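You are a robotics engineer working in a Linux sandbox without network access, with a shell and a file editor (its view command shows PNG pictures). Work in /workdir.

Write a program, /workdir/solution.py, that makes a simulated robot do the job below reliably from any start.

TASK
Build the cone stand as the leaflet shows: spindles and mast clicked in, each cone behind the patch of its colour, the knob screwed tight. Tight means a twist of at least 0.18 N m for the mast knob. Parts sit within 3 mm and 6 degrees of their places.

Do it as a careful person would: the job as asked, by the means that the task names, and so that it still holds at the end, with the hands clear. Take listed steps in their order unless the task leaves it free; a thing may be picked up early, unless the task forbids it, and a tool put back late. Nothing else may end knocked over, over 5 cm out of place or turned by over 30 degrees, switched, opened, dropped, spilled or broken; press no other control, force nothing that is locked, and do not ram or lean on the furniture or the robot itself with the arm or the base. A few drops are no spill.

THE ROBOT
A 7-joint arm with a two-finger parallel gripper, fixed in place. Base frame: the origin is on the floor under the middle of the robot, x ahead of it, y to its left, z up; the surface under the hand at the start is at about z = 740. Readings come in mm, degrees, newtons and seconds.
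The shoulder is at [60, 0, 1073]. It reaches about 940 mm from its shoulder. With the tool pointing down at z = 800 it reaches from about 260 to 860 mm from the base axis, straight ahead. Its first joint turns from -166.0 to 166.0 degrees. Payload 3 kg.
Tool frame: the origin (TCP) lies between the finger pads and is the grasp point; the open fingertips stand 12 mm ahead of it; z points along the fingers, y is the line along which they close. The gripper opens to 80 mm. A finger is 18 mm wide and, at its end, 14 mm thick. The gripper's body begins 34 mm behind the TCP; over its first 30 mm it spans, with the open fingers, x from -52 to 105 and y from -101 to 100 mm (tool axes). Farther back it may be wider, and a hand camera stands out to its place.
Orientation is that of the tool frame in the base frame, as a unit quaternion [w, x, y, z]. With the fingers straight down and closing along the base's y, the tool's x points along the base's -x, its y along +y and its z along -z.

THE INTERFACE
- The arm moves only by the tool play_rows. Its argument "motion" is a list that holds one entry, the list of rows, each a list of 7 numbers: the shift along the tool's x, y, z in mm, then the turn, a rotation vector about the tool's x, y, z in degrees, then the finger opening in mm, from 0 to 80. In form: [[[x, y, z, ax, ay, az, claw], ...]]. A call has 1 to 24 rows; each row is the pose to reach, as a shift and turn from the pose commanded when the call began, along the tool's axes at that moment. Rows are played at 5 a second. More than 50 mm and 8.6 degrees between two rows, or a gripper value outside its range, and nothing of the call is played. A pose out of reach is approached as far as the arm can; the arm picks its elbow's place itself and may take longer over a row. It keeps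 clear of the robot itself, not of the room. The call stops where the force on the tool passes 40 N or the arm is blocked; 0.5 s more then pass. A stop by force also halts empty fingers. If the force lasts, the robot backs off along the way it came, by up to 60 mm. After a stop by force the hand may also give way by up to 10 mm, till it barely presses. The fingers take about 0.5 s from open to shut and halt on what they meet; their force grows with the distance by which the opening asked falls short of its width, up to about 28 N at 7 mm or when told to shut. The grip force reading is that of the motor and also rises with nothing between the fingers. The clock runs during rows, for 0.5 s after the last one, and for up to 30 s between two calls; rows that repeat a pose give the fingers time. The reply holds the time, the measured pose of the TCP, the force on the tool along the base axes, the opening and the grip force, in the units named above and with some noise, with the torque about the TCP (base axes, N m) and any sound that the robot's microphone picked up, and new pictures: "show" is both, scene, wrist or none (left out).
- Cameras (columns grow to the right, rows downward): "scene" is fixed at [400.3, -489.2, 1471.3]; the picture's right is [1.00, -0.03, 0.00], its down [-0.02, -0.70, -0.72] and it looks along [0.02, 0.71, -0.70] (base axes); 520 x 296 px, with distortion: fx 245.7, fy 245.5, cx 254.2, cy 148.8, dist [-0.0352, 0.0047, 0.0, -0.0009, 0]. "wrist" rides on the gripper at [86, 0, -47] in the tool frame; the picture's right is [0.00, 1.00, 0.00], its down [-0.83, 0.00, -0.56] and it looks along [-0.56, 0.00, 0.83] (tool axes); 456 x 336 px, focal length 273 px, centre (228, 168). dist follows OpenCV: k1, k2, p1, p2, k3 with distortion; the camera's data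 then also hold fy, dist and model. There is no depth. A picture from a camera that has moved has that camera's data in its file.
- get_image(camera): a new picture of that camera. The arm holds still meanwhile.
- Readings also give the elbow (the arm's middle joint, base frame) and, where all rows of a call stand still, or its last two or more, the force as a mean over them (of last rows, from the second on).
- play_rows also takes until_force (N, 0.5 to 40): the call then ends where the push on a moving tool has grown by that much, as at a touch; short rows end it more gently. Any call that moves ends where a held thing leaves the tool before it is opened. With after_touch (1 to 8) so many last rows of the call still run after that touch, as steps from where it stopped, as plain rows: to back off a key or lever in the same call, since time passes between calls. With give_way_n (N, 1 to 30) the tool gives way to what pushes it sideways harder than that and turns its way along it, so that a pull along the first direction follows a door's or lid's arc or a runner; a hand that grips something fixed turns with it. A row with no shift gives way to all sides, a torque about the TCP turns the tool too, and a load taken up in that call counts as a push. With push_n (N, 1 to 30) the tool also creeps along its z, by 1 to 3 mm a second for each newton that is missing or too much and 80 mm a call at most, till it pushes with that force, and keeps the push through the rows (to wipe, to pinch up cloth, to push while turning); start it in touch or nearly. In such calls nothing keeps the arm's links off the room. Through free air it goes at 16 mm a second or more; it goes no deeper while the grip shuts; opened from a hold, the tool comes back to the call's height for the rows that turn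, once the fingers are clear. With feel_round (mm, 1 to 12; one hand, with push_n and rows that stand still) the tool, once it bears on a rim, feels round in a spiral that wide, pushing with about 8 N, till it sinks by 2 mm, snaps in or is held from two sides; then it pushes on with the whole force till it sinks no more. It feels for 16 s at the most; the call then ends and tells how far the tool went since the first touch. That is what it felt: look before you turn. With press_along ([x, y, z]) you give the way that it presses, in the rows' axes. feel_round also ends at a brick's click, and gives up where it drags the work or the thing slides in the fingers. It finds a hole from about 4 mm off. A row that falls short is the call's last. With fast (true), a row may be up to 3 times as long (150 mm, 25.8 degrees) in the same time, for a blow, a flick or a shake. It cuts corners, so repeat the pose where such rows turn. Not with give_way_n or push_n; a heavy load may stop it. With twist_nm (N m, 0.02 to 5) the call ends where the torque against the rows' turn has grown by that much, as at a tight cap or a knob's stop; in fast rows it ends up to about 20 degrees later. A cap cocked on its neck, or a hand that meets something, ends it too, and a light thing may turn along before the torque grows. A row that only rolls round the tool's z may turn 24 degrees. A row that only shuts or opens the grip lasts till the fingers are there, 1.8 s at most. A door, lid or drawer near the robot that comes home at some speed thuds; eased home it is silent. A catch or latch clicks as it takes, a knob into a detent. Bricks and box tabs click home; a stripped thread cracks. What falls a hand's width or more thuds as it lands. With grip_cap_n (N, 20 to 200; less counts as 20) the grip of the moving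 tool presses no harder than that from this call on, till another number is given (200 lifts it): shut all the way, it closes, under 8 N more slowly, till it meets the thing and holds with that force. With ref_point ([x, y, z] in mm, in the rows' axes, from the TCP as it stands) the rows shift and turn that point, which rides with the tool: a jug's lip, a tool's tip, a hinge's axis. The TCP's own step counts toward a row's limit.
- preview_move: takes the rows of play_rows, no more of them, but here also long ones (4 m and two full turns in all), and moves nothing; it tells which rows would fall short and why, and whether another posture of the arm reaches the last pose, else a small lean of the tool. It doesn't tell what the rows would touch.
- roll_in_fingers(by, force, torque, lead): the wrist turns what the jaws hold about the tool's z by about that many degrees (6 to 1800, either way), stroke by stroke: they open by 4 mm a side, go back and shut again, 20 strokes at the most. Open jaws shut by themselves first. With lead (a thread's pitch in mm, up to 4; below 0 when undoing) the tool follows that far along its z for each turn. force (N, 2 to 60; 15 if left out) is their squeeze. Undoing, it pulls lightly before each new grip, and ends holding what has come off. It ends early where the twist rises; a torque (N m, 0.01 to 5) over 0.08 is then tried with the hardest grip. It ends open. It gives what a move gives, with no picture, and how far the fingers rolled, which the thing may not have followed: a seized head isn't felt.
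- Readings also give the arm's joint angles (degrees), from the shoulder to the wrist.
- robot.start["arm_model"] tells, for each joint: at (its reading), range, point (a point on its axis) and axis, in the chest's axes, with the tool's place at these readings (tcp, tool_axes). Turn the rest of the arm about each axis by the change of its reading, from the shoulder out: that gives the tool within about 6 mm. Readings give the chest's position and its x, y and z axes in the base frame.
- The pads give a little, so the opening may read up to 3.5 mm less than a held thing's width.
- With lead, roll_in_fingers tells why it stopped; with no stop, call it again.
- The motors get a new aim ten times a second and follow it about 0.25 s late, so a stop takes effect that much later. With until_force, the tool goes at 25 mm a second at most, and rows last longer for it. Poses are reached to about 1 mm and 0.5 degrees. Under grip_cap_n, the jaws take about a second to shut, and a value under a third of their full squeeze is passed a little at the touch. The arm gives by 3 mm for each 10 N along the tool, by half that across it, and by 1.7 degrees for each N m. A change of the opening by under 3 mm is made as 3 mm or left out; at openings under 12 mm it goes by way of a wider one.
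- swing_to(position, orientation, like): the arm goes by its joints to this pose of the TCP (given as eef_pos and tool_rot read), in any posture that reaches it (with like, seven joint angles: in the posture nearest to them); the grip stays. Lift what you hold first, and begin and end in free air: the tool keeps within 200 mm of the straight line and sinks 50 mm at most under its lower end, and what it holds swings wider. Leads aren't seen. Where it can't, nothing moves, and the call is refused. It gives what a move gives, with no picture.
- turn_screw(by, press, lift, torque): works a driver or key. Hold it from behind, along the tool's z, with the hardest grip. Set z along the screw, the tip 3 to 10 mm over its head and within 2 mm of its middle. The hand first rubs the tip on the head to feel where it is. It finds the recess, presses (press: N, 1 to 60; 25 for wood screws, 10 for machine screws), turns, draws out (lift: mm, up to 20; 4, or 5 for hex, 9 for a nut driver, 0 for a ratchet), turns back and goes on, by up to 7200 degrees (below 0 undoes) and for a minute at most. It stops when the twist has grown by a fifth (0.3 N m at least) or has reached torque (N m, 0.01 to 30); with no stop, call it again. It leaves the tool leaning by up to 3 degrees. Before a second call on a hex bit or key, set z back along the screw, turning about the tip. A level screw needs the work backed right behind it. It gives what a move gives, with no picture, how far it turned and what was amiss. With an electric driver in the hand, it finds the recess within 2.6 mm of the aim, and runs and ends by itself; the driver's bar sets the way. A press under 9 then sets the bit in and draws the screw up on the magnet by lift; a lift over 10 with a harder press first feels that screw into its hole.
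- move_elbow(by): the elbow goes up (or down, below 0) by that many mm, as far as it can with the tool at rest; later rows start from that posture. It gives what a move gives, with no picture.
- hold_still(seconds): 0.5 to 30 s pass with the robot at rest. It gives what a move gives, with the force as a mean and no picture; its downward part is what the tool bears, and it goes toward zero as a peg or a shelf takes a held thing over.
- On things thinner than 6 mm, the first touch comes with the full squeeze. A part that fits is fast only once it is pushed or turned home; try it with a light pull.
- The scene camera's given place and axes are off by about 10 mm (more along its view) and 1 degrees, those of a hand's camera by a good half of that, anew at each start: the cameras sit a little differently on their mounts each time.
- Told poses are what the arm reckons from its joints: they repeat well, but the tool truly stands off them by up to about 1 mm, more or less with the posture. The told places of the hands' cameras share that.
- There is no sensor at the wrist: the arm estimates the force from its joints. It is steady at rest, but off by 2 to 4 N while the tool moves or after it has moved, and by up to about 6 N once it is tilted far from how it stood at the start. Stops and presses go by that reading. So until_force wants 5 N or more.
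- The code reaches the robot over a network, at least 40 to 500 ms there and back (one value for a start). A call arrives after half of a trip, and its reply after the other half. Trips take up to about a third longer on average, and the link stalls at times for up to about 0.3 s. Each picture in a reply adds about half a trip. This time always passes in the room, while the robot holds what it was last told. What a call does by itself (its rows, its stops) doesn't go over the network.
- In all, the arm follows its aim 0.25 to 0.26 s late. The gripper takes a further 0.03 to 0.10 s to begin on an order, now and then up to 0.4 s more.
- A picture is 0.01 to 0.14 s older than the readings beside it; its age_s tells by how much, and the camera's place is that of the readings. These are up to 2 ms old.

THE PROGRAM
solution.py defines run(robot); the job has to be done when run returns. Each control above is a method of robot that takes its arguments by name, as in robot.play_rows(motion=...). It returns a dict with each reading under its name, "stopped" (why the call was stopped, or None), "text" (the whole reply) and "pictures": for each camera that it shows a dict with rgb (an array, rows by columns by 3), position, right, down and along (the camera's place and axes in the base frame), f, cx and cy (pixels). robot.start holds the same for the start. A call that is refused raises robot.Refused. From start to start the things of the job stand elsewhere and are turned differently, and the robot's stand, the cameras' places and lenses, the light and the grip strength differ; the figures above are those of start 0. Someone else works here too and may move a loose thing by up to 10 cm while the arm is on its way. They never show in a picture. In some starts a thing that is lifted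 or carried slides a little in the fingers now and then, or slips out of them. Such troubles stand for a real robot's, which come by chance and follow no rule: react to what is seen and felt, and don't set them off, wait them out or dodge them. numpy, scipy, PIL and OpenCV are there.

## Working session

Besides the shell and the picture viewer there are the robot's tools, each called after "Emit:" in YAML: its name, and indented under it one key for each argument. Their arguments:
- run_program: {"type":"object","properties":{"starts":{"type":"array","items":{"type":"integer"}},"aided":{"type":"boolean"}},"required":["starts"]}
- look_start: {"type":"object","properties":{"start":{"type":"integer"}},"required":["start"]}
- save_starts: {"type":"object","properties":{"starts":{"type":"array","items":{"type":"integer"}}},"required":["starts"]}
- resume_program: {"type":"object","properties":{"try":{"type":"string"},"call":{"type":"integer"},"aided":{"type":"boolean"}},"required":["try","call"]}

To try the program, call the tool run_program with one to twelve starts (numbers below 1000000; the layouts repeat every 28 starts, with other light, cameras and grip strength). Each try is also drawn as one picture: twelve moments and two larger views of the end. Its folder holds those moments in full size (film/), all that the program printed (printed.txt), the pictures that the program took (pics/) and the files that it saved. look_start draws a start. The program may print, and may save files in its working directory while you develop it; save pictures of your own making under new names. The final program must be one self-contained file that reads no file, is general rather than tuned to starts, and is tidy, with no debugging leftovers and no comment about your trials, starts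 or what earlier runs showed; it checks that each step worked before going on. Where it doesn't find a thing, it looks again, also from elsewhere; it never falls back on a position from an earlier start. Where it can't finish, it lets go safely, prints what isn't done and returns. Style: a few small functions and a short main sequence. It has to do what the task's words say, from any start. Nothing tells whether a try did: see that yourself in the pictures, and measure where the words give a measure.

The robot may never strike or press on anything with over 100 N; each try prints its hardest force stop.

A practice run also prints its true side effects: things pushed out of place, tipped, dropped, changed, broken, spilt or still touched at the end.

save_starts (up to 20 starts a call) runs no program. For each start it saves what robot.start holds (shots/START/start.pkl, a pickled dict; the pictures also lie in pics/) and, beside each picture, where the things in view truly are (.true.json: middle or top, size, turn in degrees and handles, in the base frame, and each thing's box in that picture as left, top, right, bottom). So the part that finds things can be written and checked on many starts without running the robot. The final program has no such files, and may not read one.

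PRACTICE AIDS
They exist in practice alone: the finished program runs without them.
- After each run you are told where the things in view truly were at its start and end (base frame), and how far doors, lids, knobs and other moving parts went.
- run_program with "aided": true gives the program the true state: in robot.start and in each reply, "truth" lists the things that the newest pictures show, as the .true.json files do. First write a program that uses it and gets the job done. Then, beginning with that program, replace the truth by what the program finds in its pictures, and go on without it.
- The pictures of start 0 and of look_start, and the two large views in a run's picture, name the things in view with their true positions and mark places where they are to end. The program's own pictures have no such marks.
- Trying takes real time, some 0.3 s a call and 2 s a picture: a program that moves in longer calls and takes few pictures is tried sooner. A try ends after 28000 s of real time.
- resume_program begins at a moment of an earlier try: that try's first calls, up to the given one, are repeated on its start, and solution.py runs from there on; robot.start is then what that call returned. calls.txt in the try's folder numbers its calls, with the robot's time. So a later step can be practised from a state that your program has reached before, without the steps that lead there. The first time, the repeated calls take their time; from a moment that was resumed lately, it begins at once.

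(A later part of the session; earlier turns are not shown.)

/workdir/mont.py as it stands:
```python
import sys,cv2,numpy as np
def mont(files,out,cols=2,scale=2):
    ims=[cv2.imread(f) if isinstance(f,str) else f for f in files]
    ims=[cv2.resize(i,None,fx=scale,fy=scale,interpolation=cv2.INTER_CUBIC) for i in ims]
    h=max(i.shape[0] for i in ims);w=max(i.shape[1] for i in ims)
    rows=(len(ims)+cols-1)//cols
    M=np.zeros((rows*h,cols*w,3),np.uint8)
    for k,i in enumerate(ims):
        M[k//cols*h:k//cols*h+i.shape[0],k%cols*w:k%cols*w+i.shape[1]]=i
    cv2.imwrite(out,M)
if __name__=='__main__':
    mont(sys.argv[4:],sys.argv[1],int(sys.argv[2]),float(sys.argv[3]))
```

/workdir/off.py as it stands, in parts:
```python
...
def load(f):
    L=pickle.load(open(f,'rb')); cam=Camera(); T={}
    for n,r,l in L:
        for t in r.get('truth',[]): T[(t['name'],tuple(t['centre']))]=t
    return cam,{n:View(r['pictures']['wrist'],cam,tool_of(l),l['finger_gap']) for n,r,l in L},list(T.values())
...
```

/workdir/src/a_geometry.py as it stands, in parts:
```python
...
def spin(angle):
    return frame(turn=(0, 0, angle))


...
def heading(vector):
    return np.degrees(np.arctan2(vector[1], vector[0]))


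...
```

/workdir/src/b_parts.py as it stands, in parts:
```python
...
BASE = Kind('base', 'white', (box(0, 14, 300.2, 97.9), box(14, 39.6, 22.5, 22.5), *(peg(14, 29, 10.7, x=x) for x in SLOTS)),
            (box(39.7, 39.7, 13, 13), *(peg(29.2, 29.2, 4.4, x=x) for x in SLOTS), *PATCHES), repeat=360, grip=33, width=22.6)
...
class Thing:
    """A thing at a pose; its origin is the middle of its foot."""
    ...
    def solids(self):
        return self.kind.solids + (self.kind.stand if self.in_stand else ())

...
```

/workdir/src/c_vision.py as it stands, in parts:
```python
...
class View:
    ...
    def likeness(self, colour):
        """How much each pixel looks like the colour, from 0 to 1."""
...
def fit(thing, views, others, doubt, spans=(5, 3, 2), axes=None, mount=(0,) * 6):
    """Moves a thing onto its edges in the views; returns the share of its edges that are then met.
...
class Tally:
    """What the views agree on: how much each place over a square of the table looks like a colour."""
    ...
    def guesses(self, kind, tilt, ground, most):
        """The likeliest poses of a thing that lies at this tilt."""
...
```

Emit:
run_program:
  starts: [7,22,14,16,8,25,0,2,12,17,18,20]
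  aided: true

```text
start 7: the program crashed; ended at 56 s after 18 calls; force stops 0; side effects: none; picture: runs/012_start7/film.png
truly, at the start (base frame, mm): cone stand base middle [775.0, 323.0, 760.0], turned 34.0 degrees; cone dish middle [305.0, 540.0, 752.0], turned 124.0 degrees; cone holder middle [495.0, 348.0, 757.0], turned 161.0 degrees; overlock cone middle [845.0, 196.0, 798.0], turned -12.0 degrees; cone dish middle [407.0, 414.0, 752.0], turned -45.0 degrees; cone holder middle [475.0, 586.0, 765.0], turned -45.0 degrees; overlock cone middle [788.0, 124.0, 798.0], turned -45.0 degrees; cone dish middle [397.0, 581.0, 752.0], turned -140.0 degrees; cone holder middle [426.0, 641.0, 765.0], turned -88.0 degrees; overlock cone middle [923.0, 131.0, 798.0], turned -45.0 degrees; cone dish middle [511.0, 449.0, 752.0], turned 128.0 degrees; cone holder middle [561.0, 525.0, 765.0], turned -35.0 degrees; overlock cone middle [852.0, 60.0, 798.0], turned -45.0 degrees; thread guide bar middle [937.0, 39.0, 754.0], turned 45.0 degrees; spindle middle [481.0, 671.0, 788.0], turned -45.0 degrees; spindle middle [521.0, 632.0, 788.0], turned -45.0 degrees
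truly, at the end (base frame, mm): cone stand base middle [775.0, 323.0, 760.0], turned 34.0 degrees; cone dish middle [305.0, 540.0, 752.0], turned 124.0 degrees; cone holder middle [495.0, 348.0, 757.0], turned 161.0 degrees; overlock cone middle [845.0, 196.0, 798.0], turned -12.0 degrees; cone dish middle [407.0, 414.0, 752.0], turned -45.0 degrees; cone holder middle [475.0, 586.0, 765.0], turned -45.0 degrees; overlock cone middle [788.0, 124.0, 798.0], turned -45.0 degrees; cone dish middle [397.0, 581.0, 752.0], turned -140.0 degrees; cone holder middle [426.0, 641.0, 765.0], turned -88.0 degrees; overlock cone middle [923.0, 131.0, 798.0], turned -45.0 degrees; cone dish middle [511.0, 449.0, 752.0], turned 128.0 degrees; cone holder middle [561.0, 525.0, 765.0], turned -35.0 degrees; overlock cone middle [852.0, 60.0, 798.0], turned -45.0 degrees; thread guide bar middle [937.0, 39.0, 754.0], turned 45.0 degrees; spindle middle [481.0, 671.0, 788.0], turned -45.0 degrees; spindle middle [521.0, 632.0, 788.0], turned -45.0 degrees
Traceback (most recent call last):
  File "solution.py", line 661, in run
    print('found', k, scene.base.pose[:3, 3], heading(scene.base.pose[:, 0]))
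                      ^^^^^^^^^^^^^^^
AttributeError: 'NoneType' object has no attribute 'pose'

start 22: the program ran to its end; ended at 100 s after 49 calls; force stops 0; side effects: none; picture: runs/012_start22/film.png
truly, at the start (base frame, mm): cone stand base middle [762.0, 292.0, 760.0], turned 45.0 degrees; cone dish middle [297.0, 496.0, 752.0], turned 9.0 degrees; cone holder middle [373.0, 593.0, 765.0], turned -106.0 degrees; overlock cone middle [832.0, 206.0, 798.0], turned -132.0 degrees; cone dish middle [388.0, 436.0, 752.0], turned -50.0 degrees; cone holder middle [409.0, 539.0, 765.0], turned -74.0 degrees; overlock cone middle [779.0, 136.0, 798.0], turned -49.0 degrees; cone dish middle [453.0, 492.0, 752.0], turned -145.0 degrees; cone holder middle [507.0, 559.0, 765.0], turned -50.0 degrees; overlock cone middle [914.0, 134.0, 798.0], turned -49.0 degrees; cone dish middle [501.0, 345.0, 744.0], turned 158.0 degrees; cone holder middle [429.0, 611.0, 765.0], turned 100.0 degrees; overlock cone middle [838.0, 68.0, 798.0], turned -49.0 degrees; thread guide bar middle [921.0, 41.0, 754.0], turned 41.0 degrees; spindle middle [485.0, 686.0, 788.0], turned -50.0 degrees; spindle middle [521.0, 643.0, 788.0], turned -50.0 degrees
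truly, at the end (base frame, mm): cone stand base middle [762.0, 292.0, 760.0], turned 45.0 degrees; cone dish middle [297.0, 496.0, 752.0], turned 9.0 degrees; cone holder middle [373.0, 593.0, 765.0], turned -106.0 degrees; overlock cone middle [832.0, 206.0, 798.0], turned -132.0 degrees; cone dish middle [388.0, 436.0, 752.0], turned -50.0 degrees; cone holder middle [409.0, 539.0, 765.0], turned -74.0 degrees; overlock cone middle [779.0, 136.0, 798.0], turned -49.0 degrees; cone dish middle [453.0, 492.0, 752.0], turned -145.0 degrees; cone holder middle [507.0, 559.0, 765.0], turned -50.0 degrees; overlock cone middle [914.0, 134.0, 798.0], turned -49.0 degrees; cone dish middle [501.0, 345.0, 744.0], turned 158.0 degrees; cone holder middle [429.0, 611.0, 765.0], turned 100.0 degrees; overlock cone middle [838.0, 68.0, 798.0], turned -49.0 degrees; thread guide bar middle [921.0, 41.0, 754.0], turned 41.0 degrees; spindle middle [485.0, 686.0, 788.0], turned -50.0 degrees; spindle middle [521.0, 643.0, 788.0], turned -50.0 degrees
found 1 [753.99978175 298.89127878 736.08942491] 45.74262661062189
[56.7, 56.8, -51.7, 73.7, 44.2, 69.8, 70.6] 99.7

start 14: the program ran to its end; ended at 98 s after 49 calls; force stops 0; side effects: none; picture: runs/012_start14/film.png
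truly, at the start (base frame, mm): cone stand base middle [739.0, 266.0, 760.0], turned 30.0 degrees; cone dish middle [318.0, 392.0, 752.0], turned 52.0 degrees; cone holder middle [341.0, 493.0, 765.0], turned -87.0 degrees; overlock cone middle [861.0, 124.0, 798.0], turned -47.0 degrees; cone dish middle [379.0, 338.0, 752.0], turned 38.0 degrees; cone holder middle [515.0, 368.0, 765.0], turned 65.0 degrees; overlock cone middle [815.0, 63.0, 798.0], turned -157.0 degrees; cone dish middle [456.0, 538.0, 752.0], turned -71.0 degrees; cone holder middle [535.0, 421.0, 765.0], turned -142.0 degrees; overlock cone middle [923.0, 58.0, 798.0], turned -47.0 degrees; cone dish middle [469.0, 405.0, 752.0], turned -45.0 degrees; cone holder middle [623.0, 420.0, 752.0], turned 73.0 degrees; overlock cone middle [867.0, -2.0, 798.0], turned 169.0 degrees; thread guide bar middle [935.0, -34.0, 754.0], turned 43.0 degrees; spindle middle [482.0, 600.0, 788.0], turned -45.0 degrees; spindle middle [521.0, 561.0, 788.0], turned -45.0 degrees
truly, at the end (base frame, mm): cone stand base middle [739.0, 266.0, 760.0], turned 30.0 degrees; cone dish middle [318.0, 392.0, 752.0], turned 52.0 degrees; cone holder middle [341.0, 493.0, 765.0], turned -87.0 degrees; overlock cone middle [861.0, 124.0, 798.0], turned -47.0 degrees; cone dish middle [379.0, 338.0, 752.0], turned 38.0 degrees; cone holder middle [515.0, 368.0, 765.0], turned 65.0 degrees; overlock cone middle [815.0, 63.0, 798.0], turned -157.0 degrees; cone dish middle [456.0, 538.0, 752.0], turned -71.0 degrees; cone holder middle [535.0, 421.0, 765.0], turned -142.0 degrees; overlock cone middle [923.0, 58.0, 798.0], turned -47.0 degrees; cone dish middle [469.0, 405.0, 752.0], turned -45.0 degrees; cone holder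 middle [623.0, 420.0, 752.0], turned 73.0 degrees; overlock cone middle [867.0, -2.0, 798.0], turned 169.0 degrees; thread guide bar middle [935.0, -34.0, 754.0], turned 43.0 degrees; square mast middle [945.0, 141.0, 840.0], turned -47.0 degrees; mast knob middle [755.0, -32.0, 758.0], turned 119.0 degrees
found 1 [744.9207729  271.04764638 738.46356808] 30.00824014301177
[44.6, 47.8, -32.8, 76.5, 27.1, 63.3, 76.7] 97.6

start 16: the program ran to its end; ended at 98 s after 51 calls; force stops 0; side effects: none; picture: runs/012_start16/film.png
truly, at the start (base frame, mm): cone stand base middle [515.0, 266.0, 760.0], turned 62.0 degrees; cone dish middle [172.0, 377.0, 752.0], turned 37.0 degrees; cone holder middle [392.0, 482.0, 765.0], turned 62.0 degrees; overlock cone middle [718.0, 124.0, 798.0], turned -45.0 degrees; cone dish middle [305.0, 312.0, 752.0], turned 156.0 degrees; cone holder middle [334.0, 515.0, 765.0], turned -45.0 degrees; overlock cone middle [647.0, 53.0, 798.0], turned -45.0 degrees; cone dish middle [264.0, 469.0, 752.0], turned -45.0 degrees; cone holder middle [444.0, 385.0, 752.0], turned -129.0 degrees; overlock cone middle [781.0, 60.0, 798.0], turned -45.0 degrees; cone dish middle [330.0, 417.0, 752.0], turned -9.0 degrees; cone holder middle [388.0, 321.0, 752.0], turned -140.0 degrees; overlock cone middle [711.0, -10.0, 798.0], turned -45.0 degrees; thread guide bar middle [841.0, 33.0, 754.0], turned -133.0 degrees; spindle middle [340.0, 600.0, 788.0], turned -45.0 degrees; spindle middle [380.0, 561.0, 788.0], turned -45.0 degrees
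truly, at the end (base frame, mm): cone stand base middle [515.0, 266.0, 760.0], turned 62.0 degrees; cone dish middle [172.0, 377.0, 752.0], turned 37.0 degrees; cone holder middle [392.0, 482.0, 765.0], turned 62.0 degrees; overlock cone middle [718.0, 124.0, 798.0], turned -45.0 degrees; cone dish middle [305.0, 312.0, 752.0], turned 156.0 degrees; cone holder middle [334.0, 515.0, 765.0], turned -45.0 degrees; overlock cone middle [647.0, 53.0, 798.0], turned -45.0 degrees; cone dish middle [264.0, 469.0, 752.0], turned -45.0 degrees; cone holder middle [444.0, 385.0, 752.0], turned -129.0 degrees; overlock cone middle [781.0, 60.0, 798.0], turned -45.0 degrees; cone dish middle [330.0, 417.0, 752.0], turned -9.0 degrees; cone holder middle [388.0, 321.0, 752.0], turned -140.0 degrees; overlock cone middle [711.0, -10.0, 798.0], turned -45.0 degrees; thread guide bar middle [841.0, 33.0, 754.0], turned -133.0 degrees; square mast middle [801.0, 144.0, 840.0], turned -45.0 degrees; mast knob middle [628.0, -55.0, 758.0], turned -2.0 degrees
found 2 [519.56008391 266.43338309 739.91833035] 62.412200185228365
[84.2, 16.6, -54.1, 130.1, 20.4, 41.6, 75.3] 97.7

start 8: the program ran to its end; ended at 97 s after 49 calls; force stops 0; side effects: none; picture: runs/012_start8/film.png
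truly, at the start (base frame, mm): cone stand base middle [369.0, 584.0, 760.0], turned 91.0 degrees; cone dish middle [-69.0, 437.0, 752.0], turned -4.0 degrees; cone holder middle [-103.0, 677.0, 765.0], turned 88.0 degrees; overlock cone middle [515.0, 644.0, 798.0], turned 3.0 degrees; cone dish middle [25.0, 432.0, 752.0], turned 151.0 degrees; cone holder middle [-9.0, 594.0, 765.0], turned -123.0 degrees; overlock cone middle [521.0, 544.0, 798.0], turned 3.0 degrees; cone dish middle [-97.0, 579.0, 752.0], turned 12.0 degrees; cone holder middle [1.0, 544.0, 765.0], turned -91.0 degrees; overlock cone middle [605.0, 648.0, 798.0], turned 3.0 degrees; cone dish middle [150.0, 511.0, 744.0], turned -100.0 degrees; cone holder middle [60.0, 582.0, 765.0], turned -152.0 degrees; overlock cone middle [610.0, 549.0, 798.0], turned 3.0 degrees; thread guide bar middle [683.0, 597.0, 754.0], turned 93.0 degrees; spindle middle [-90.0, 715.0, 788.0], turned -1.0 degrees; spindle middle [-34.0, 715.0, 788.0], turned -1.0 degrees
truly, at the end (base frame, mm): cone stand base middle [369.0, 584.0, 760.0], turned 91.0 degrees; cone holder middle [-103.0, 677.0, 765.0], turned 88.0 degrees; overlock cone middle [515.0, 644.0, 798.0], turned 3.0 degrees; cone holder middle [-9.0, 594.0, 765.0], turned -123.0 degrees; overlock cone middle [521.0, 544.0, 798.0], turned 3.0 degrees; cone dish middle [-97.0, 579.0, 752.0], turned 12.0 degrees; overlock cone middle [605.0, 648.0, 798.0], turned 3.0 degrees; cone dish middle [150.0, 511.0, 744.0], turned -100.0 degrees; overlock cone middle [610.0, 549.0, 798.0], turned 3.0 degrees; thread guide bar middle [683.0, 597.0, 754.0], turned 93.0 degrees; square mast middle [556.0, 719.0, 840.0], turned 3.0 degrees; mast knob middle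 [569.0, 473.0, 758.0], turned 3.0 degrees; cone board middle [593.0, 593.0, 758.0], turned 3.0 degrees; spindle board middle [-7.0, 590.0, 755.0], turned -1.0 degrees
found 1 [362.27544263 587.06417729 735.89065093] 91.15014635122122
[104.7, 40.8, -49.7, 99.3, 36.3, 57.2, 68.5] 97.2

start 25: the program ran to its end; ended at 99 s after 49 calls; force stops 0; side effects: none; picture: runs/012_start25/film.png
truly, at the start (base frame, mm): cone stand base middle [740.0, 273.0, 760.0], turned 34.0 degrees; cone dish middle [276.0, 365.0, 752.0], turned 133.0 degrees; cone holder middle [477.0, 252.0, 757.0], turned -2.0 degrees; overlock cone middle [796.0, 105.0, 798.0], turned -43.0 degrees; cone dish middle [342.0, 284.0, 752.0], turned -153.0 degrees; cone holder middle [399.0, 532.0, 765.0], turned 129.0 degrees; overlock cone middle [740.0, 28.0, 798.0], turned 115.0 degrees; cone dish middle [354.0, 462.0, 752.0], turned 162.0 degrees; cone holder middle [479.0, 440.0, 765.0], turned -45.0 degrees; overlock cone middle [861.0, 43.0, 798.0], turned -43.0 degrees; cone dish middle [413.0, 335.0, 752.0], turned 166.0 degrees; cone holder middle [519.0, 400.0, 765.0], turned -45.0 degrees; overlock cone middle [792.0, -29.0, 798.0], turned -43.0 degrees; thread guide bar middle [878.0, -48.0, 754.0], turned 47.0 degrees; square mast middle [879.0, 127.0, 840.0], turned -43.0 degrees; mast knob middle [709.0, -51.0, 758.0], turned -43.0 degrees
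truly, at the end (base frame, mm): cone stand base middle [740.0, 273.0, 760.0], turned 34.0 degrees; cone dish middle [276.0, 365.0, 752.0], turned 133.0 degrees; cone holder middle [477.0, 252.0, 757.0], turned -2.0 degrees; overlock cone middle [796.0, 105.0, 798.0], turned -43.0 degrees; cone dish middle [342.0, 284.0, 752.0], turned -153.0 degrees; cone holder middle [399.0, 532.0, 765.0], turned 129.0 degrees; overlock cone middle [740.0, 28.0, 798.0], turned 115.0 degrees; cone dish middle [354.0, 462.0, 752.0], turned 162.0 degrees; cone holder middle [479.0, 440.0, 765.0], turned -45.0 degrees; overlock cone middle [861.0, 43.0, 798.0], turned -43.0 degrees; cone dish middle [413.0, 335.0, 752.0], turned 166.0 degrees; cone holder middle [519.0, 400.0, 765.0], turned -45.0 degrees; overlock cone middle [792.0, -29.0, 798.0], turned -43.0 degrees; thread guide bar middle [878.0, -48.0, 754.0], turned 47.0 degrees; square mast middle [879.0, 127.0, 840.0], turned -43.0 degrees; mast knob middle [709.0, -51.0, 758.0], turned -43.0 degrees
found 1 [745.07731798 272.15570531 741.70110202] 33.501996489826695
[42.1, 46.7, -28.8, 76.6, 23.2, 62.3, 78.6] 98.4

start 0: the program ran to its end; ended at 105 s after 47 calls; force stops 0; side effects: none; picture: runs/012_start0/film.png
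truly, at the start (base frame, mm): cone stand base middle [694.0, 280.0, 760.0], turned -127.0 degrees; cone dish middle [314.0, 363.0, 752.0], turned -44.0 degrees; cone holder middle [427.0, 385.0, 765.0], turned -51.0 degrees; overlock cone middle [779.0, 80.0, 798.0], turned -144.0 degrees; cone dish middle [360.0, 251.0, 752.0], turned 133.0 degrees; cone holder middle [438.0, 489.0, 765.0], turned -173.0 degrees; overlock cone middle [729.0, 3.0, 798.0], turned 145.0 degrees; cone dish middle [346.0, 445.0, 752.0], turned 21.0 degrees; cone holder middle [389.0, 320.0, 765.0], turned 53.0 degrees; overlock cone middle [870.0, 31.0, 798.0], turned -37.0 degrees; cone dish middle [468.0, 336.0, 752.0], turned -147.0 degrees; cone holder middle [525.0, 395.0, 765.0], turned -44.0 degrees; overlock cone middle [805.0, -61.0, 798.0], turned 65.0 degrees; thread guide bar middle [896.0, -58.0, 754.0], turned 53.0 degrees; spindle middle [489.0, 520.0, 788.0], turned -44.0 degrees; spindle middle [530.0, 481.0, 788.0], turned -44.0 degrees
truly, at the end (base frame, mm): cone stand base middle [694.0, 280.0, 760.0], turned -127.0 degrees; cone dish middle [314.0, 363.0, 752.0], turned -44.0 degrees; cone holder middle [427.0, 385.0, 765.0], turned -51.0 degrees; overlock cone middle [779.0, 80.0, 798.0], turned -144.0 degrees; cone dish middle [360.0, 251.0, 752.0], turned 133.0 degrees; cone holder middle [438.0, 489.0, 765.0], turned -173.0 degrees; overlock cone middle [729.0, 3.0, 798.0], turned 145.0 degrees; cone dish middle [346.0, 445.0, 752.0], turned 21.0 degrees; cone holder middle [389.0, 320.0, 765.0], turned 53.0 degrees; overlock cone middle [870.0, 31.0, 798.0], turned -37.0 degrees; cone dish middle [468.0, 336.0, 752.0], turned -147.0 degrees; cone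 holder middle [525.0, 395.0, 765.0], turned -44.0 degrees; overlock cone middle [805.0, -61.0, 798.0], turned 65.0 degrees; thread guide bar middle [896.0, -58.0, 754.0], turned 53.0 degrees; square mast middle [878.0, 116.0, 840.0], turned -37.0 degrees; mast knob middle [729.0, -79.0, 758.0], turned -37.0 degrees
found 0 [707.00560001 276.73477576 744.16817497] -127.37418646688332
[52.0, 42.7, -36.9, 87.6, 28.1, 59.1, 74.7] 104.6

start 2: the program ran to its end; ended at 96 s after 47 calls; force stops 0; side effects: none; picture: runs/012_start2/film.png
truly, at the start (base frame, mm): cone stand base middle [740.0, 224.0, 760.0], turned 49.0 degrees; cone dish middle [264.0, 413.0, 752.0], turned 27.0 degrees; cone holder middle [381.0, 521.0, 765.0], turned -44.0 degrees; overlock cone middle [809.0, 103.0, 798.0], turned -43.0 degrees; cone dish middle [335.0, 310.0, 752.0], turned 149.0 degrees; cone holder middle [421.0, 482.0, 765.0], turned -44.0 degrees; overlock cone middle [741.0, 30.0, 798.0], turned -43.0 degrees; cone dish middle [352.0, 435.0, 752.0], turned -44.0 degrees; cone holder middle [525.0, 183.0, 757.0], turned -30.0 degrees; overlock cone middle [875.0, 41.0, 798.0], turned -43.0 degrees; cone dish middle [432.0, 343.0, 752.0], turned 87.0 degrees; cone holder middle [501.0, 404.0, 765.0], turned -44.0 degrees; overlock cone middle [806.0, -32.0, 798.0], turned -43.0 degrees; thread guide bar middle [838.0, -92.0, 754.0], turned 51.0 degrees; spindle middle [507.0, 489.0, 788.0], turned -44.0 degrees; spindle middle [547.0, 450.0, 788.0], turned -44.0 degrees
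truly, at the end (base frame, mm): cone stand base middle [740.0, 224.0, 760.0], turned 49.0 degrees; cone dish middle [264.0, 413.0, 752.0], turned 27.0 degrees; cone holder middle [381.0, 521.0, 765.0], turned -44.0 degrees; overlock cone middle [809.0, 103.0, 798.0], turned -43.0 degrees; cone dish middle [335.0, 310.0, 752.0], turned 149.0 degrees; cone holder middle [421.0, 482.0, 765.0], turned -44.0 degrees; overlock cone middle [741.0, 30.0, 798.0], turned -43.0 degrees; cone dish middle [352.0, 435.0, 752.0], turned -44.0 degrees; cone holder middle [525.0, 183.0, 757.0], turned -30.0 degrees; overlock cone middle [875.0, 41.0, 798.0], turned -43.0 degrees; cone dish middle [432.0, 343.0, 752.0], turned 87.0 degrees; cone holder middle [501.0, 404.0, 765.0], turned -44.0 degrees; overlock cone middle [806.0, -32.0, 798.0], turned -43.0 degrees; thread guide bar middle [838.0, -92.0, 754.0], turned 51.0 degrees; square mast middle [892.0, 125.0, 840.0], turned -43.0 degrees; mast knob middle [721.0, -72.0, 758.0], turned -160.0 degrees
found 0 [742.42657456 224.35945937 740.95190853] 48.9203805845417
[48.3, 47.3, -40.9, 82.4, 32.5, 62.6, 73.3] 95.8

start 12: the program crashed; ended at 52 s after 17 calls; force stops 0; side effects: none; picture: runs/012_start12/film.png
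truly, at the start (base frame, mm): cone stand base middle [573.0, 139.0, 760.0], turned 90.0 degrees; cone dish middle [255.0, 329.0, 752.0], turned -53.0 degrees; cone holder middle [403.0, 260.0, 765.0], turned 22.0 degrees; overlock cone middle [775.0, 42.0, 798.0], turned -47.0 degrees; cone dish middle [324.0, 276.0, 752.0], turned -51.0 degrees; cone holder middle [398.0, 425.0, 765.0], turned 51.0 degrees; overlock cone middle [701.0, -26.0, 798.0], turned -47.0 degrees; cone dish middle [317.0, 424.0, 752.0], turned -155.0 degrees; cone holder middle [442.0, 378.0, 765.0], turned 122.0 degrees; overlock cone middle [836.0, -24.0, 798.0], turned -47.0 degrees; cone dish middle [393.0, 331.0, 752.0], turned -51.0 degrees; cone holder middle [481.0, 353.0, 765.0], turned -51.0 degrees; overlock cone middle [762.0, -92.0, 798.0], turned -47.0 degrees; thread guide bar middle [846.0, -116.0, 754.0], turned 43.0 degrees; spindle middle [425.0, 524.0, 788.0], turned -51.0 degrees; spindle middle [460.0, 481.0, 788.0], turned -51.0 degrees
truly, at the end (base frame, mm): cone stand base middle [573.0, 139.0, 760.0], turned 90.0 degrees; cone dish middle [255.0, 329.0, 752.0], turned -53.0 degrees; cone holder middle [403.0, 260.0, 765.0], turned 22.0 degrees; overlock cone middle [775.0, 42.0, 798.0], turned -47.0 degrees; cone dish middle [324.0, 276.0, 752.0], turned -51.0 degrees; cone holder middle [398.0, 425.0, 765.0], turned 51.0 degrees; overlock cone middle [701.0, -26.0, 798.0], turned -47.0 degrees; cone dish middle [317.0, 424.0, 752.0], turned -155.0 degrees; cone holder middle [442.0, 378.0, 765.0], turned 122.0 degrees; overlock cone middle [836.0, -24.0, 798.0], turned -47.0 degrees; cone dish middle [393.0, 331.0, 752.0], turned -51.0 degrees; cone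 holder middle [481.0, 353.0, 765.0], turned -51.0 degrees; overlock cone middle [762.0, -92.0, 798.0], turned -47.0 degrees; thread guide bar middle [846.0, -116.0, 754.0], turned 43.0 degrees; spindle middle [425.0, 524.0, 788.0], turned -51.0 degrees; spindle middle [460.0, 481.0, 788.0], turned -51.0 degrees
Traceback (most recent call last):
  File "solution.py", line 661, in run
    print('found', k, scene.base.pose[:3, 3], heading(scene.base.pose[:, 0]))
                      ^^^^^^^^^^^^^^^
AttributeError: 'NoneType' object has no attribute 'pose'

start 17: the program ran to its end; ended at 91 s after 47 calls; force stops 0; side effects: none; picture: runs/012_start17/film.png
truly, at the start (base frame, mm): cone stand base middle [727.0, 316.0, 760.0], turned 66.0 degrees; cone dish middle [340.0, 408.0, 752.0], turned -42.0 degrees; cone holder middle [442.0, 558.0, 765.0], turned -66.0 degrees; overlock cone middle [859.0, 129.0, 798.0], turned -50.0 degrees; cone dish middle [410.0, 301.0, 752.0], turned -105.0 degrees; cone holder middle [488.0, 520.0, 765.0], turned -44.0 degrees; overlock cone middle [782.0, 65.0, 798.0], turned -50.0 degrees; cone dish middle [368.0, 506.0, 752.0], turned -115.0 degrees; cone holder middle [513.0, 320.0, 752.0], turned 62.0 degrees; overlock cone middle [920.0, 70.0, 798.0], turned 136.0 degrees; cone dish middle [438.0, 448.0, 752.0], turned -133.0 degrees; cone holder middle [550.0, 447.0, 765.0], turned -42.0 degrees; overlock cone middle [840.0, -4.0, 798.0], turned -50.0 degrees; thread guide bar middle [923.0, -33.0, 754.0], turned 40.0 degrees; spindle middle [469.0, 608.0, 788.0], turned -42.0 degrees; spindle middle [510.0, 570.0, 788.0], turned -42.0 degrees
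truly, at the end (base frame, mm): cone stand base middle [727.0, 316.0, 760.0], turned 66.0 degrees; cone dish middle [340.0, 408.0, 752.0], turned -42.0 degrees; cone holder middle [442.0, 558.0, 765.0], turned -66.0 degrees; overlock cone middle [859.0, 129.0, 798.0], turned -50.0 degrees; cone dish middle [410.0, 301.0, 752.0], turned -105.0 degrees; cone holder middle [488.0, 520.0, 765.0], turned -44.0 degrees; overlock cone middle [782.0, 65.0, 798.0], turned -50.0 degrees; cone dish middle [368.0, 506.0, 752.0], turned -115.0 degrees; cone holder middle [513.0, 320.0, 752.0], turned 62.0 degrees; overlock cone middle [920.0, 70.0, 798.0], turned 136.0 degrees; cone dish middle [438.0, 448.0, 752.0], turned -133.0 degrees; cone holder middle [550.0, 447.0, 765.0], turned -42.0 degrees; overlock cone middle [840.0, -4.0, 798.0], turned -50.0 degrees; thread guide bar middle [923.0, -33.0, 754.0], turned 40.0 degrees; spindle middle [469.0, 608.0, 788.0], turned -42.0 degrees; spindle middle [510.0, 570.0, 788.0], turned -42.0 degrees
found 0 [726.87747031 322.2807909  745.27198828] 65.8787826324017
[50.2, 49.4, -35.3, 75.2, 29.0, 64.3, 75.9] 90.6

start 18: the program ran to its end; ended at 90 s after 47 calls; force stops 0; side effects: none; picture: runs/012_start18/film.png
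truly, at the start (base frame, mm): cone stand base middle [704.0, 267.0, 760.0], turned -128.0 degrees; cone dish middle [258.0, 389.0, 752.0], turned 126.0 degrees; cone holder middle [401.0, 514.0, 765.0], turned -94.0 degrees; overlock cone middle [795.0, 103.0, 798.0], turned -22.0 degrees; cone dish middle [377.0, 288.0, 752.0], turned 27.0 degrees; cone holder middle [296.0, 450.0, 765.0], turned -122.0 degrees; overlock cone middle [729.0, 46.0, 798.0], turned -50.0 degrees; cone dish middle [352.0, 427.0, 752.0], turned -39.0 degrees; cone holder middle [527.0, 351.0, 752.0], turned -140.0 degrees; overlock cone middle [855.0, 41.0, 798.0], turned 97.0 degrees; cone dish middle [421.0, 370.0, 752.0], turned -39.0 degrees; cone holder middle [453.0, 316.0, 765.0], turned -43.0 degrees; overlock cone middle [788.0, -22.0, 798.0], turned -50.0 degrees; thread guide bar middle [870.0, -51.0, 754.0], turned 40.0 degrees; spindle middle [415.0, 566.0, 788.0], turned -39.0 degrees; spindle middle [459.0, 530.0, 788.0], turned -39.0 degrees
truly, at the end (base frame, mm): cone stand base middle [704.0, 267.0, 760.0], turned -128.0 degrees; cone dish middle [258.0, 389.0, 752.0], turned 126.0 degrees; cone holder middle [401.0, 514.0, 765.0], turned -94.0 degrees; overlock cone middle [795.0, 103.0, 798.0], turned -22.0 degrees; cone dish middle [377.0, 288.0, 752.0], turned 27.0 degrees; cone holder middle [296.0, 450.0, 765.0], turned -122.0 degrees; overlock cone middle [729.0, 46.0, 798.0], turned -50.0 degrees; cone dish middle [352.0, 427.0, 752.0], turned -39.0 degrees; cone holder middle [527.0, 351.0, 752.0], turned -140.0 degrees; overlock cone middle [855.0, 41.0, 798.0], turned 97.0 degrees; cone dish middle [421.0, 370.0, 752.0], turned -39.0 degrees;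 cone holder middle [453.0, 316.0, 765.0], turned -43.0 degrees; overlock cone middle [788.0, -22.0, 798.0], turned -50.0 degrees; thread guide bar middle [870.0, -51.0, 754.0], turned 40.0 degrees; spindle middle [415.0, 566.0, 788.0], turned -39.0 degrees; spindle middle [459.0, 530.0, 788.0], turned -39.0 degrees
found 0 [704.73074791 267.70912333 735.79749222] -128.41304724494182
[46.3, 39.1, -29.4, 89.9, 21.7, 56.6, 77.8] 90.2

start 20: the program ran to its end; ended at 102 s after 49 calls; force stops 0; side effects: none; picture: runs/012_start20/film.png
truly, at the start (base frame, mm): cone stand base middle [592.0, 268.0, 760.0], turned 35.0 degrees; cone dish middle [181.0, 465.0, 752.0], turned 127.0 degrees; cone holder middle [245.0, 541.0, 765.0], turned -124.0 degrees; overlock cone middle [724.0, 154.0, 798.0], turned -40.0 degrees; cone dish middle [307.0, 613.0, 752.0], turned -141.0 degrees; cone holder middle [379.0, 571.0, 765.0], turned 169.0 degrees; overlock cone middle [659.0, 78.0, 798.0], turned -40.0 degrees; cone dish middle [291.0, 485.0, 752.0], turned -118.0 degrees; cone holder middle [482.0, 474.0, 765.0], turned -129.0 degrees; overlock cone middle [792.0, 95.0, 798.0], turned -40.0 degrees; cone dish middle [363.0, 441.0, 752.0], turned -45.0 degrees; cone holder middle [417.0, 358.0, 752.0], turned 38.0 degrees; overlock cone middle [728.0, 19.0, 798.0], turned -40.0 degrees; thread guide bar middle [814.0, 5.0, 754.0], turned 50.0 degrees; spindle middle [375.0, 636.0, 788.0], turned -45.0 degrees; spindle middle [415.0, 596.0, 788.0], turned -45.0 degrees
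truly, at the end (base frame, mm): cone stand base middle [592.0, 268.0, 760.0], turned 35.0 degrees; cone dish middle [181.0, 465.0, 752.0], turned 127.0 degrees; cone holder middle [245.0, 541.0, 765.0], turned -124.0 degrees; overlock cone middle [724.0, 154.0, 798.0], turned -40.0 degrees; cone dish middle [307.0, 613.0, 752.0], turned -141.0 degrees; cone holder middle [379.0, 571.0, 765.0], turned 169.0 degrees; overlock cone middle [659.0, 78.0, 798.0], turned -40.0 degrees; cone dish middle [291.0, 485.0, 752.0], turned -118.0 degrees; cone holder middle [482.0, 474.0, 765.0], turned -129.0 degrees; overlock cone middle [792.0, 95.0, 798.0], turned -40.0 degrees; cone dish middle [363.0, 441.0, 752.0], turned -45.0 degrees; cone holder middle [417.0, 358.0, 752.0], turned 38.0 degrees; overlock cone middle [728.0, 19.0, 798.0], turned -40.0 degrees; thread guide bar middle [814.0, 5.0, 754.0], turned 50.0 degrees; spindle middle [375.0, 636.0, 788.0], turned -45.0 degrees; spindle middle [415.0, 596.0, 788.0], turned -45.0 degrees
found 1 [589.79929622 270.58846834 739.57813713] 34.07137549678872
[84.0, 36.6, -61.8, 114.6, 40.3, 53.8, 63.9] 101.5
```

```bash
cd /workdir && cat > t11.py <<'E'
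from off import *
ims=[]
for s in (7,12):
    cam,W,T=load(f'runs/012_start{s}/log.pkl'); V=list(W.values())
    plate = replace(BASE, solids=BASE.solids[:1], marks=(), repeat=180)
    t=[t for t in T if 'base' in t['name']][0]; print(t)
    for k in range(0,4):
        views=V[max(k-1,0):k+1]; c=V[k].tool[:3,3]
        for vote,pose in Tally(views,'white',c,400).guesses(plate,0,740,3):
            cam.error=np.eye(4); r=Thing(plate,pose); q0=fit(r,views,[],(10,10,5,0,0,5),(20,14,10,7,5),mount=(6,6,6,1,1,1))
            Q=[fit(Thing(BASE,r.pose@spin(a)),views,[],(10,10,5,0,0,5)) for a in (0,180)]
            print(s,k,round(vote,2),pose[:2,3],round(heading(pose[:,0])),round(q0,2),r.pose[:3,3],np.round(Q,2))
        cam.error=np.eye(4)
    ims+=[V[1].rgb[:,:,::-1],V[2].rgb[:,:,::-1],cv2.cvtColor((V[1].likeness('white')*255).astype(np.uint8),cv2.COLOR_GRAY2BGR)]
mont(ims,'v/a.png',3,1)
E
python3 t11.py
```

```text
{'name': 'cone stand base', 'centre': [775.0, 323.0, 760.0], 'size': [304.0, 100.0, 40.0], 'yaw': 34.0, 'tilt': 0, 'foot_top_z': [740.0, 780.0]}
7 0 0.33 [ 786.1 -358.1] 0 0.09 [ 793.42 -351.64  740.81] [0.01 0.  ]
7 0 0.25 [ 702.1 -360.1] 0 0.1 [ 692.48 -360.68  739.77] [0. 0.]
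7 0 0.24 [ 618.1 -362.1] 0 0.0 [ 618.1 -362.1  740. ] [0.02 0.02]
7 1 0.58 [766.3 322.4] 32 0.56 [778.35 320.79 746.9 ] [0.6  0.45]
7 1 0.29 [738.3 200.4] 128 0.13 [751.82 200.44 733.95] [0.1  0.11]
7 1 0.23 [ 644.3 -161.6] 56 0.19 [ 644.38 -160.34  740.13] [0.03 0.04]
7 2 0.66 [767.2 320.8] 32 0.62 [768.17 321.04 746.21] [0.58 0.44]
7 2 0.26 [531.2 596.8] 132 0.21 [541.68 587.52 736.09] [0.19 0.19]
7 2 0.26 [505.2 624.8] 132 0.31 [505.01 625.2  741.78] [0.18 0.14]
7 3 0.29 [ 835.4 -375.8] 60 0.1 [ 843.11 -372.61  741.18] [0.08 0.07]
7 3 0.27 [ 711.4 -591.8] 60 0.0 [ 711.4 -591.8  740. ] [0.01 0.  ]
7 3 0.23 [ 573.4 -639.8] 156 0.03 [ 573.79 -639.97  740.04] [0. 0.]
{'name': 'cone stand base', 'centre': [573.0, 139.0, 760.0], 'size': [304.0, 100.0, 40.0], 'yaw': 90.0, 'tilt': 0, 'foot_top_z': [740.0, 780.0]}
12 0 0.27 [ 794.9 -480.7] 68 0.06 [ 780.01 -483.18  741.56] [0.02 0.03]
12 0 0.24 [ 664.9 -544.7] 164 0.22 [ 664.89 -544.73  740.01] [0.02 0.02]
12 0 0.21 [ 500.9 -502.7] 164 0.06 [ 493.71 -501.37  740.21] [0.03 0.02]
12 1 0.48 [572.1 137.7] 88 0.58 [567.27 137.47 735.55] [0.47 0.36]
12 1 0.2 [628.1  73.7] 128 0.11 [626.05  64.24 737.29] [0.16 0.2 ]
12 2 0.7 [571.1 136. ] 88 0.47 [565.71 142.3  738.39] [0.5  0.44]
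12 2 0.35 [653.1 560. ] 124 0.46 [650.12 564.49 742.67] [0.28 0.2 ]
12 2 0.23 [751.1 524. ] 36 0.43 [751.56 523.84 739.12] [0.25 0.28]
12 3 0.32 [ 760.2 -518.9] 44 0.11 [ 758.54 -510.31  740.4 ] [0.07 0.07]
12 3 0.21 [ 614.2 -658.9] 44 0.02 [ 616.75 -661.71  740.21] [0.01 0.01]
12 3 0.2 [ 524.2 -744.9] 44 0.0 [ 524.2 -744.9  740. ] [0. 0.]
```

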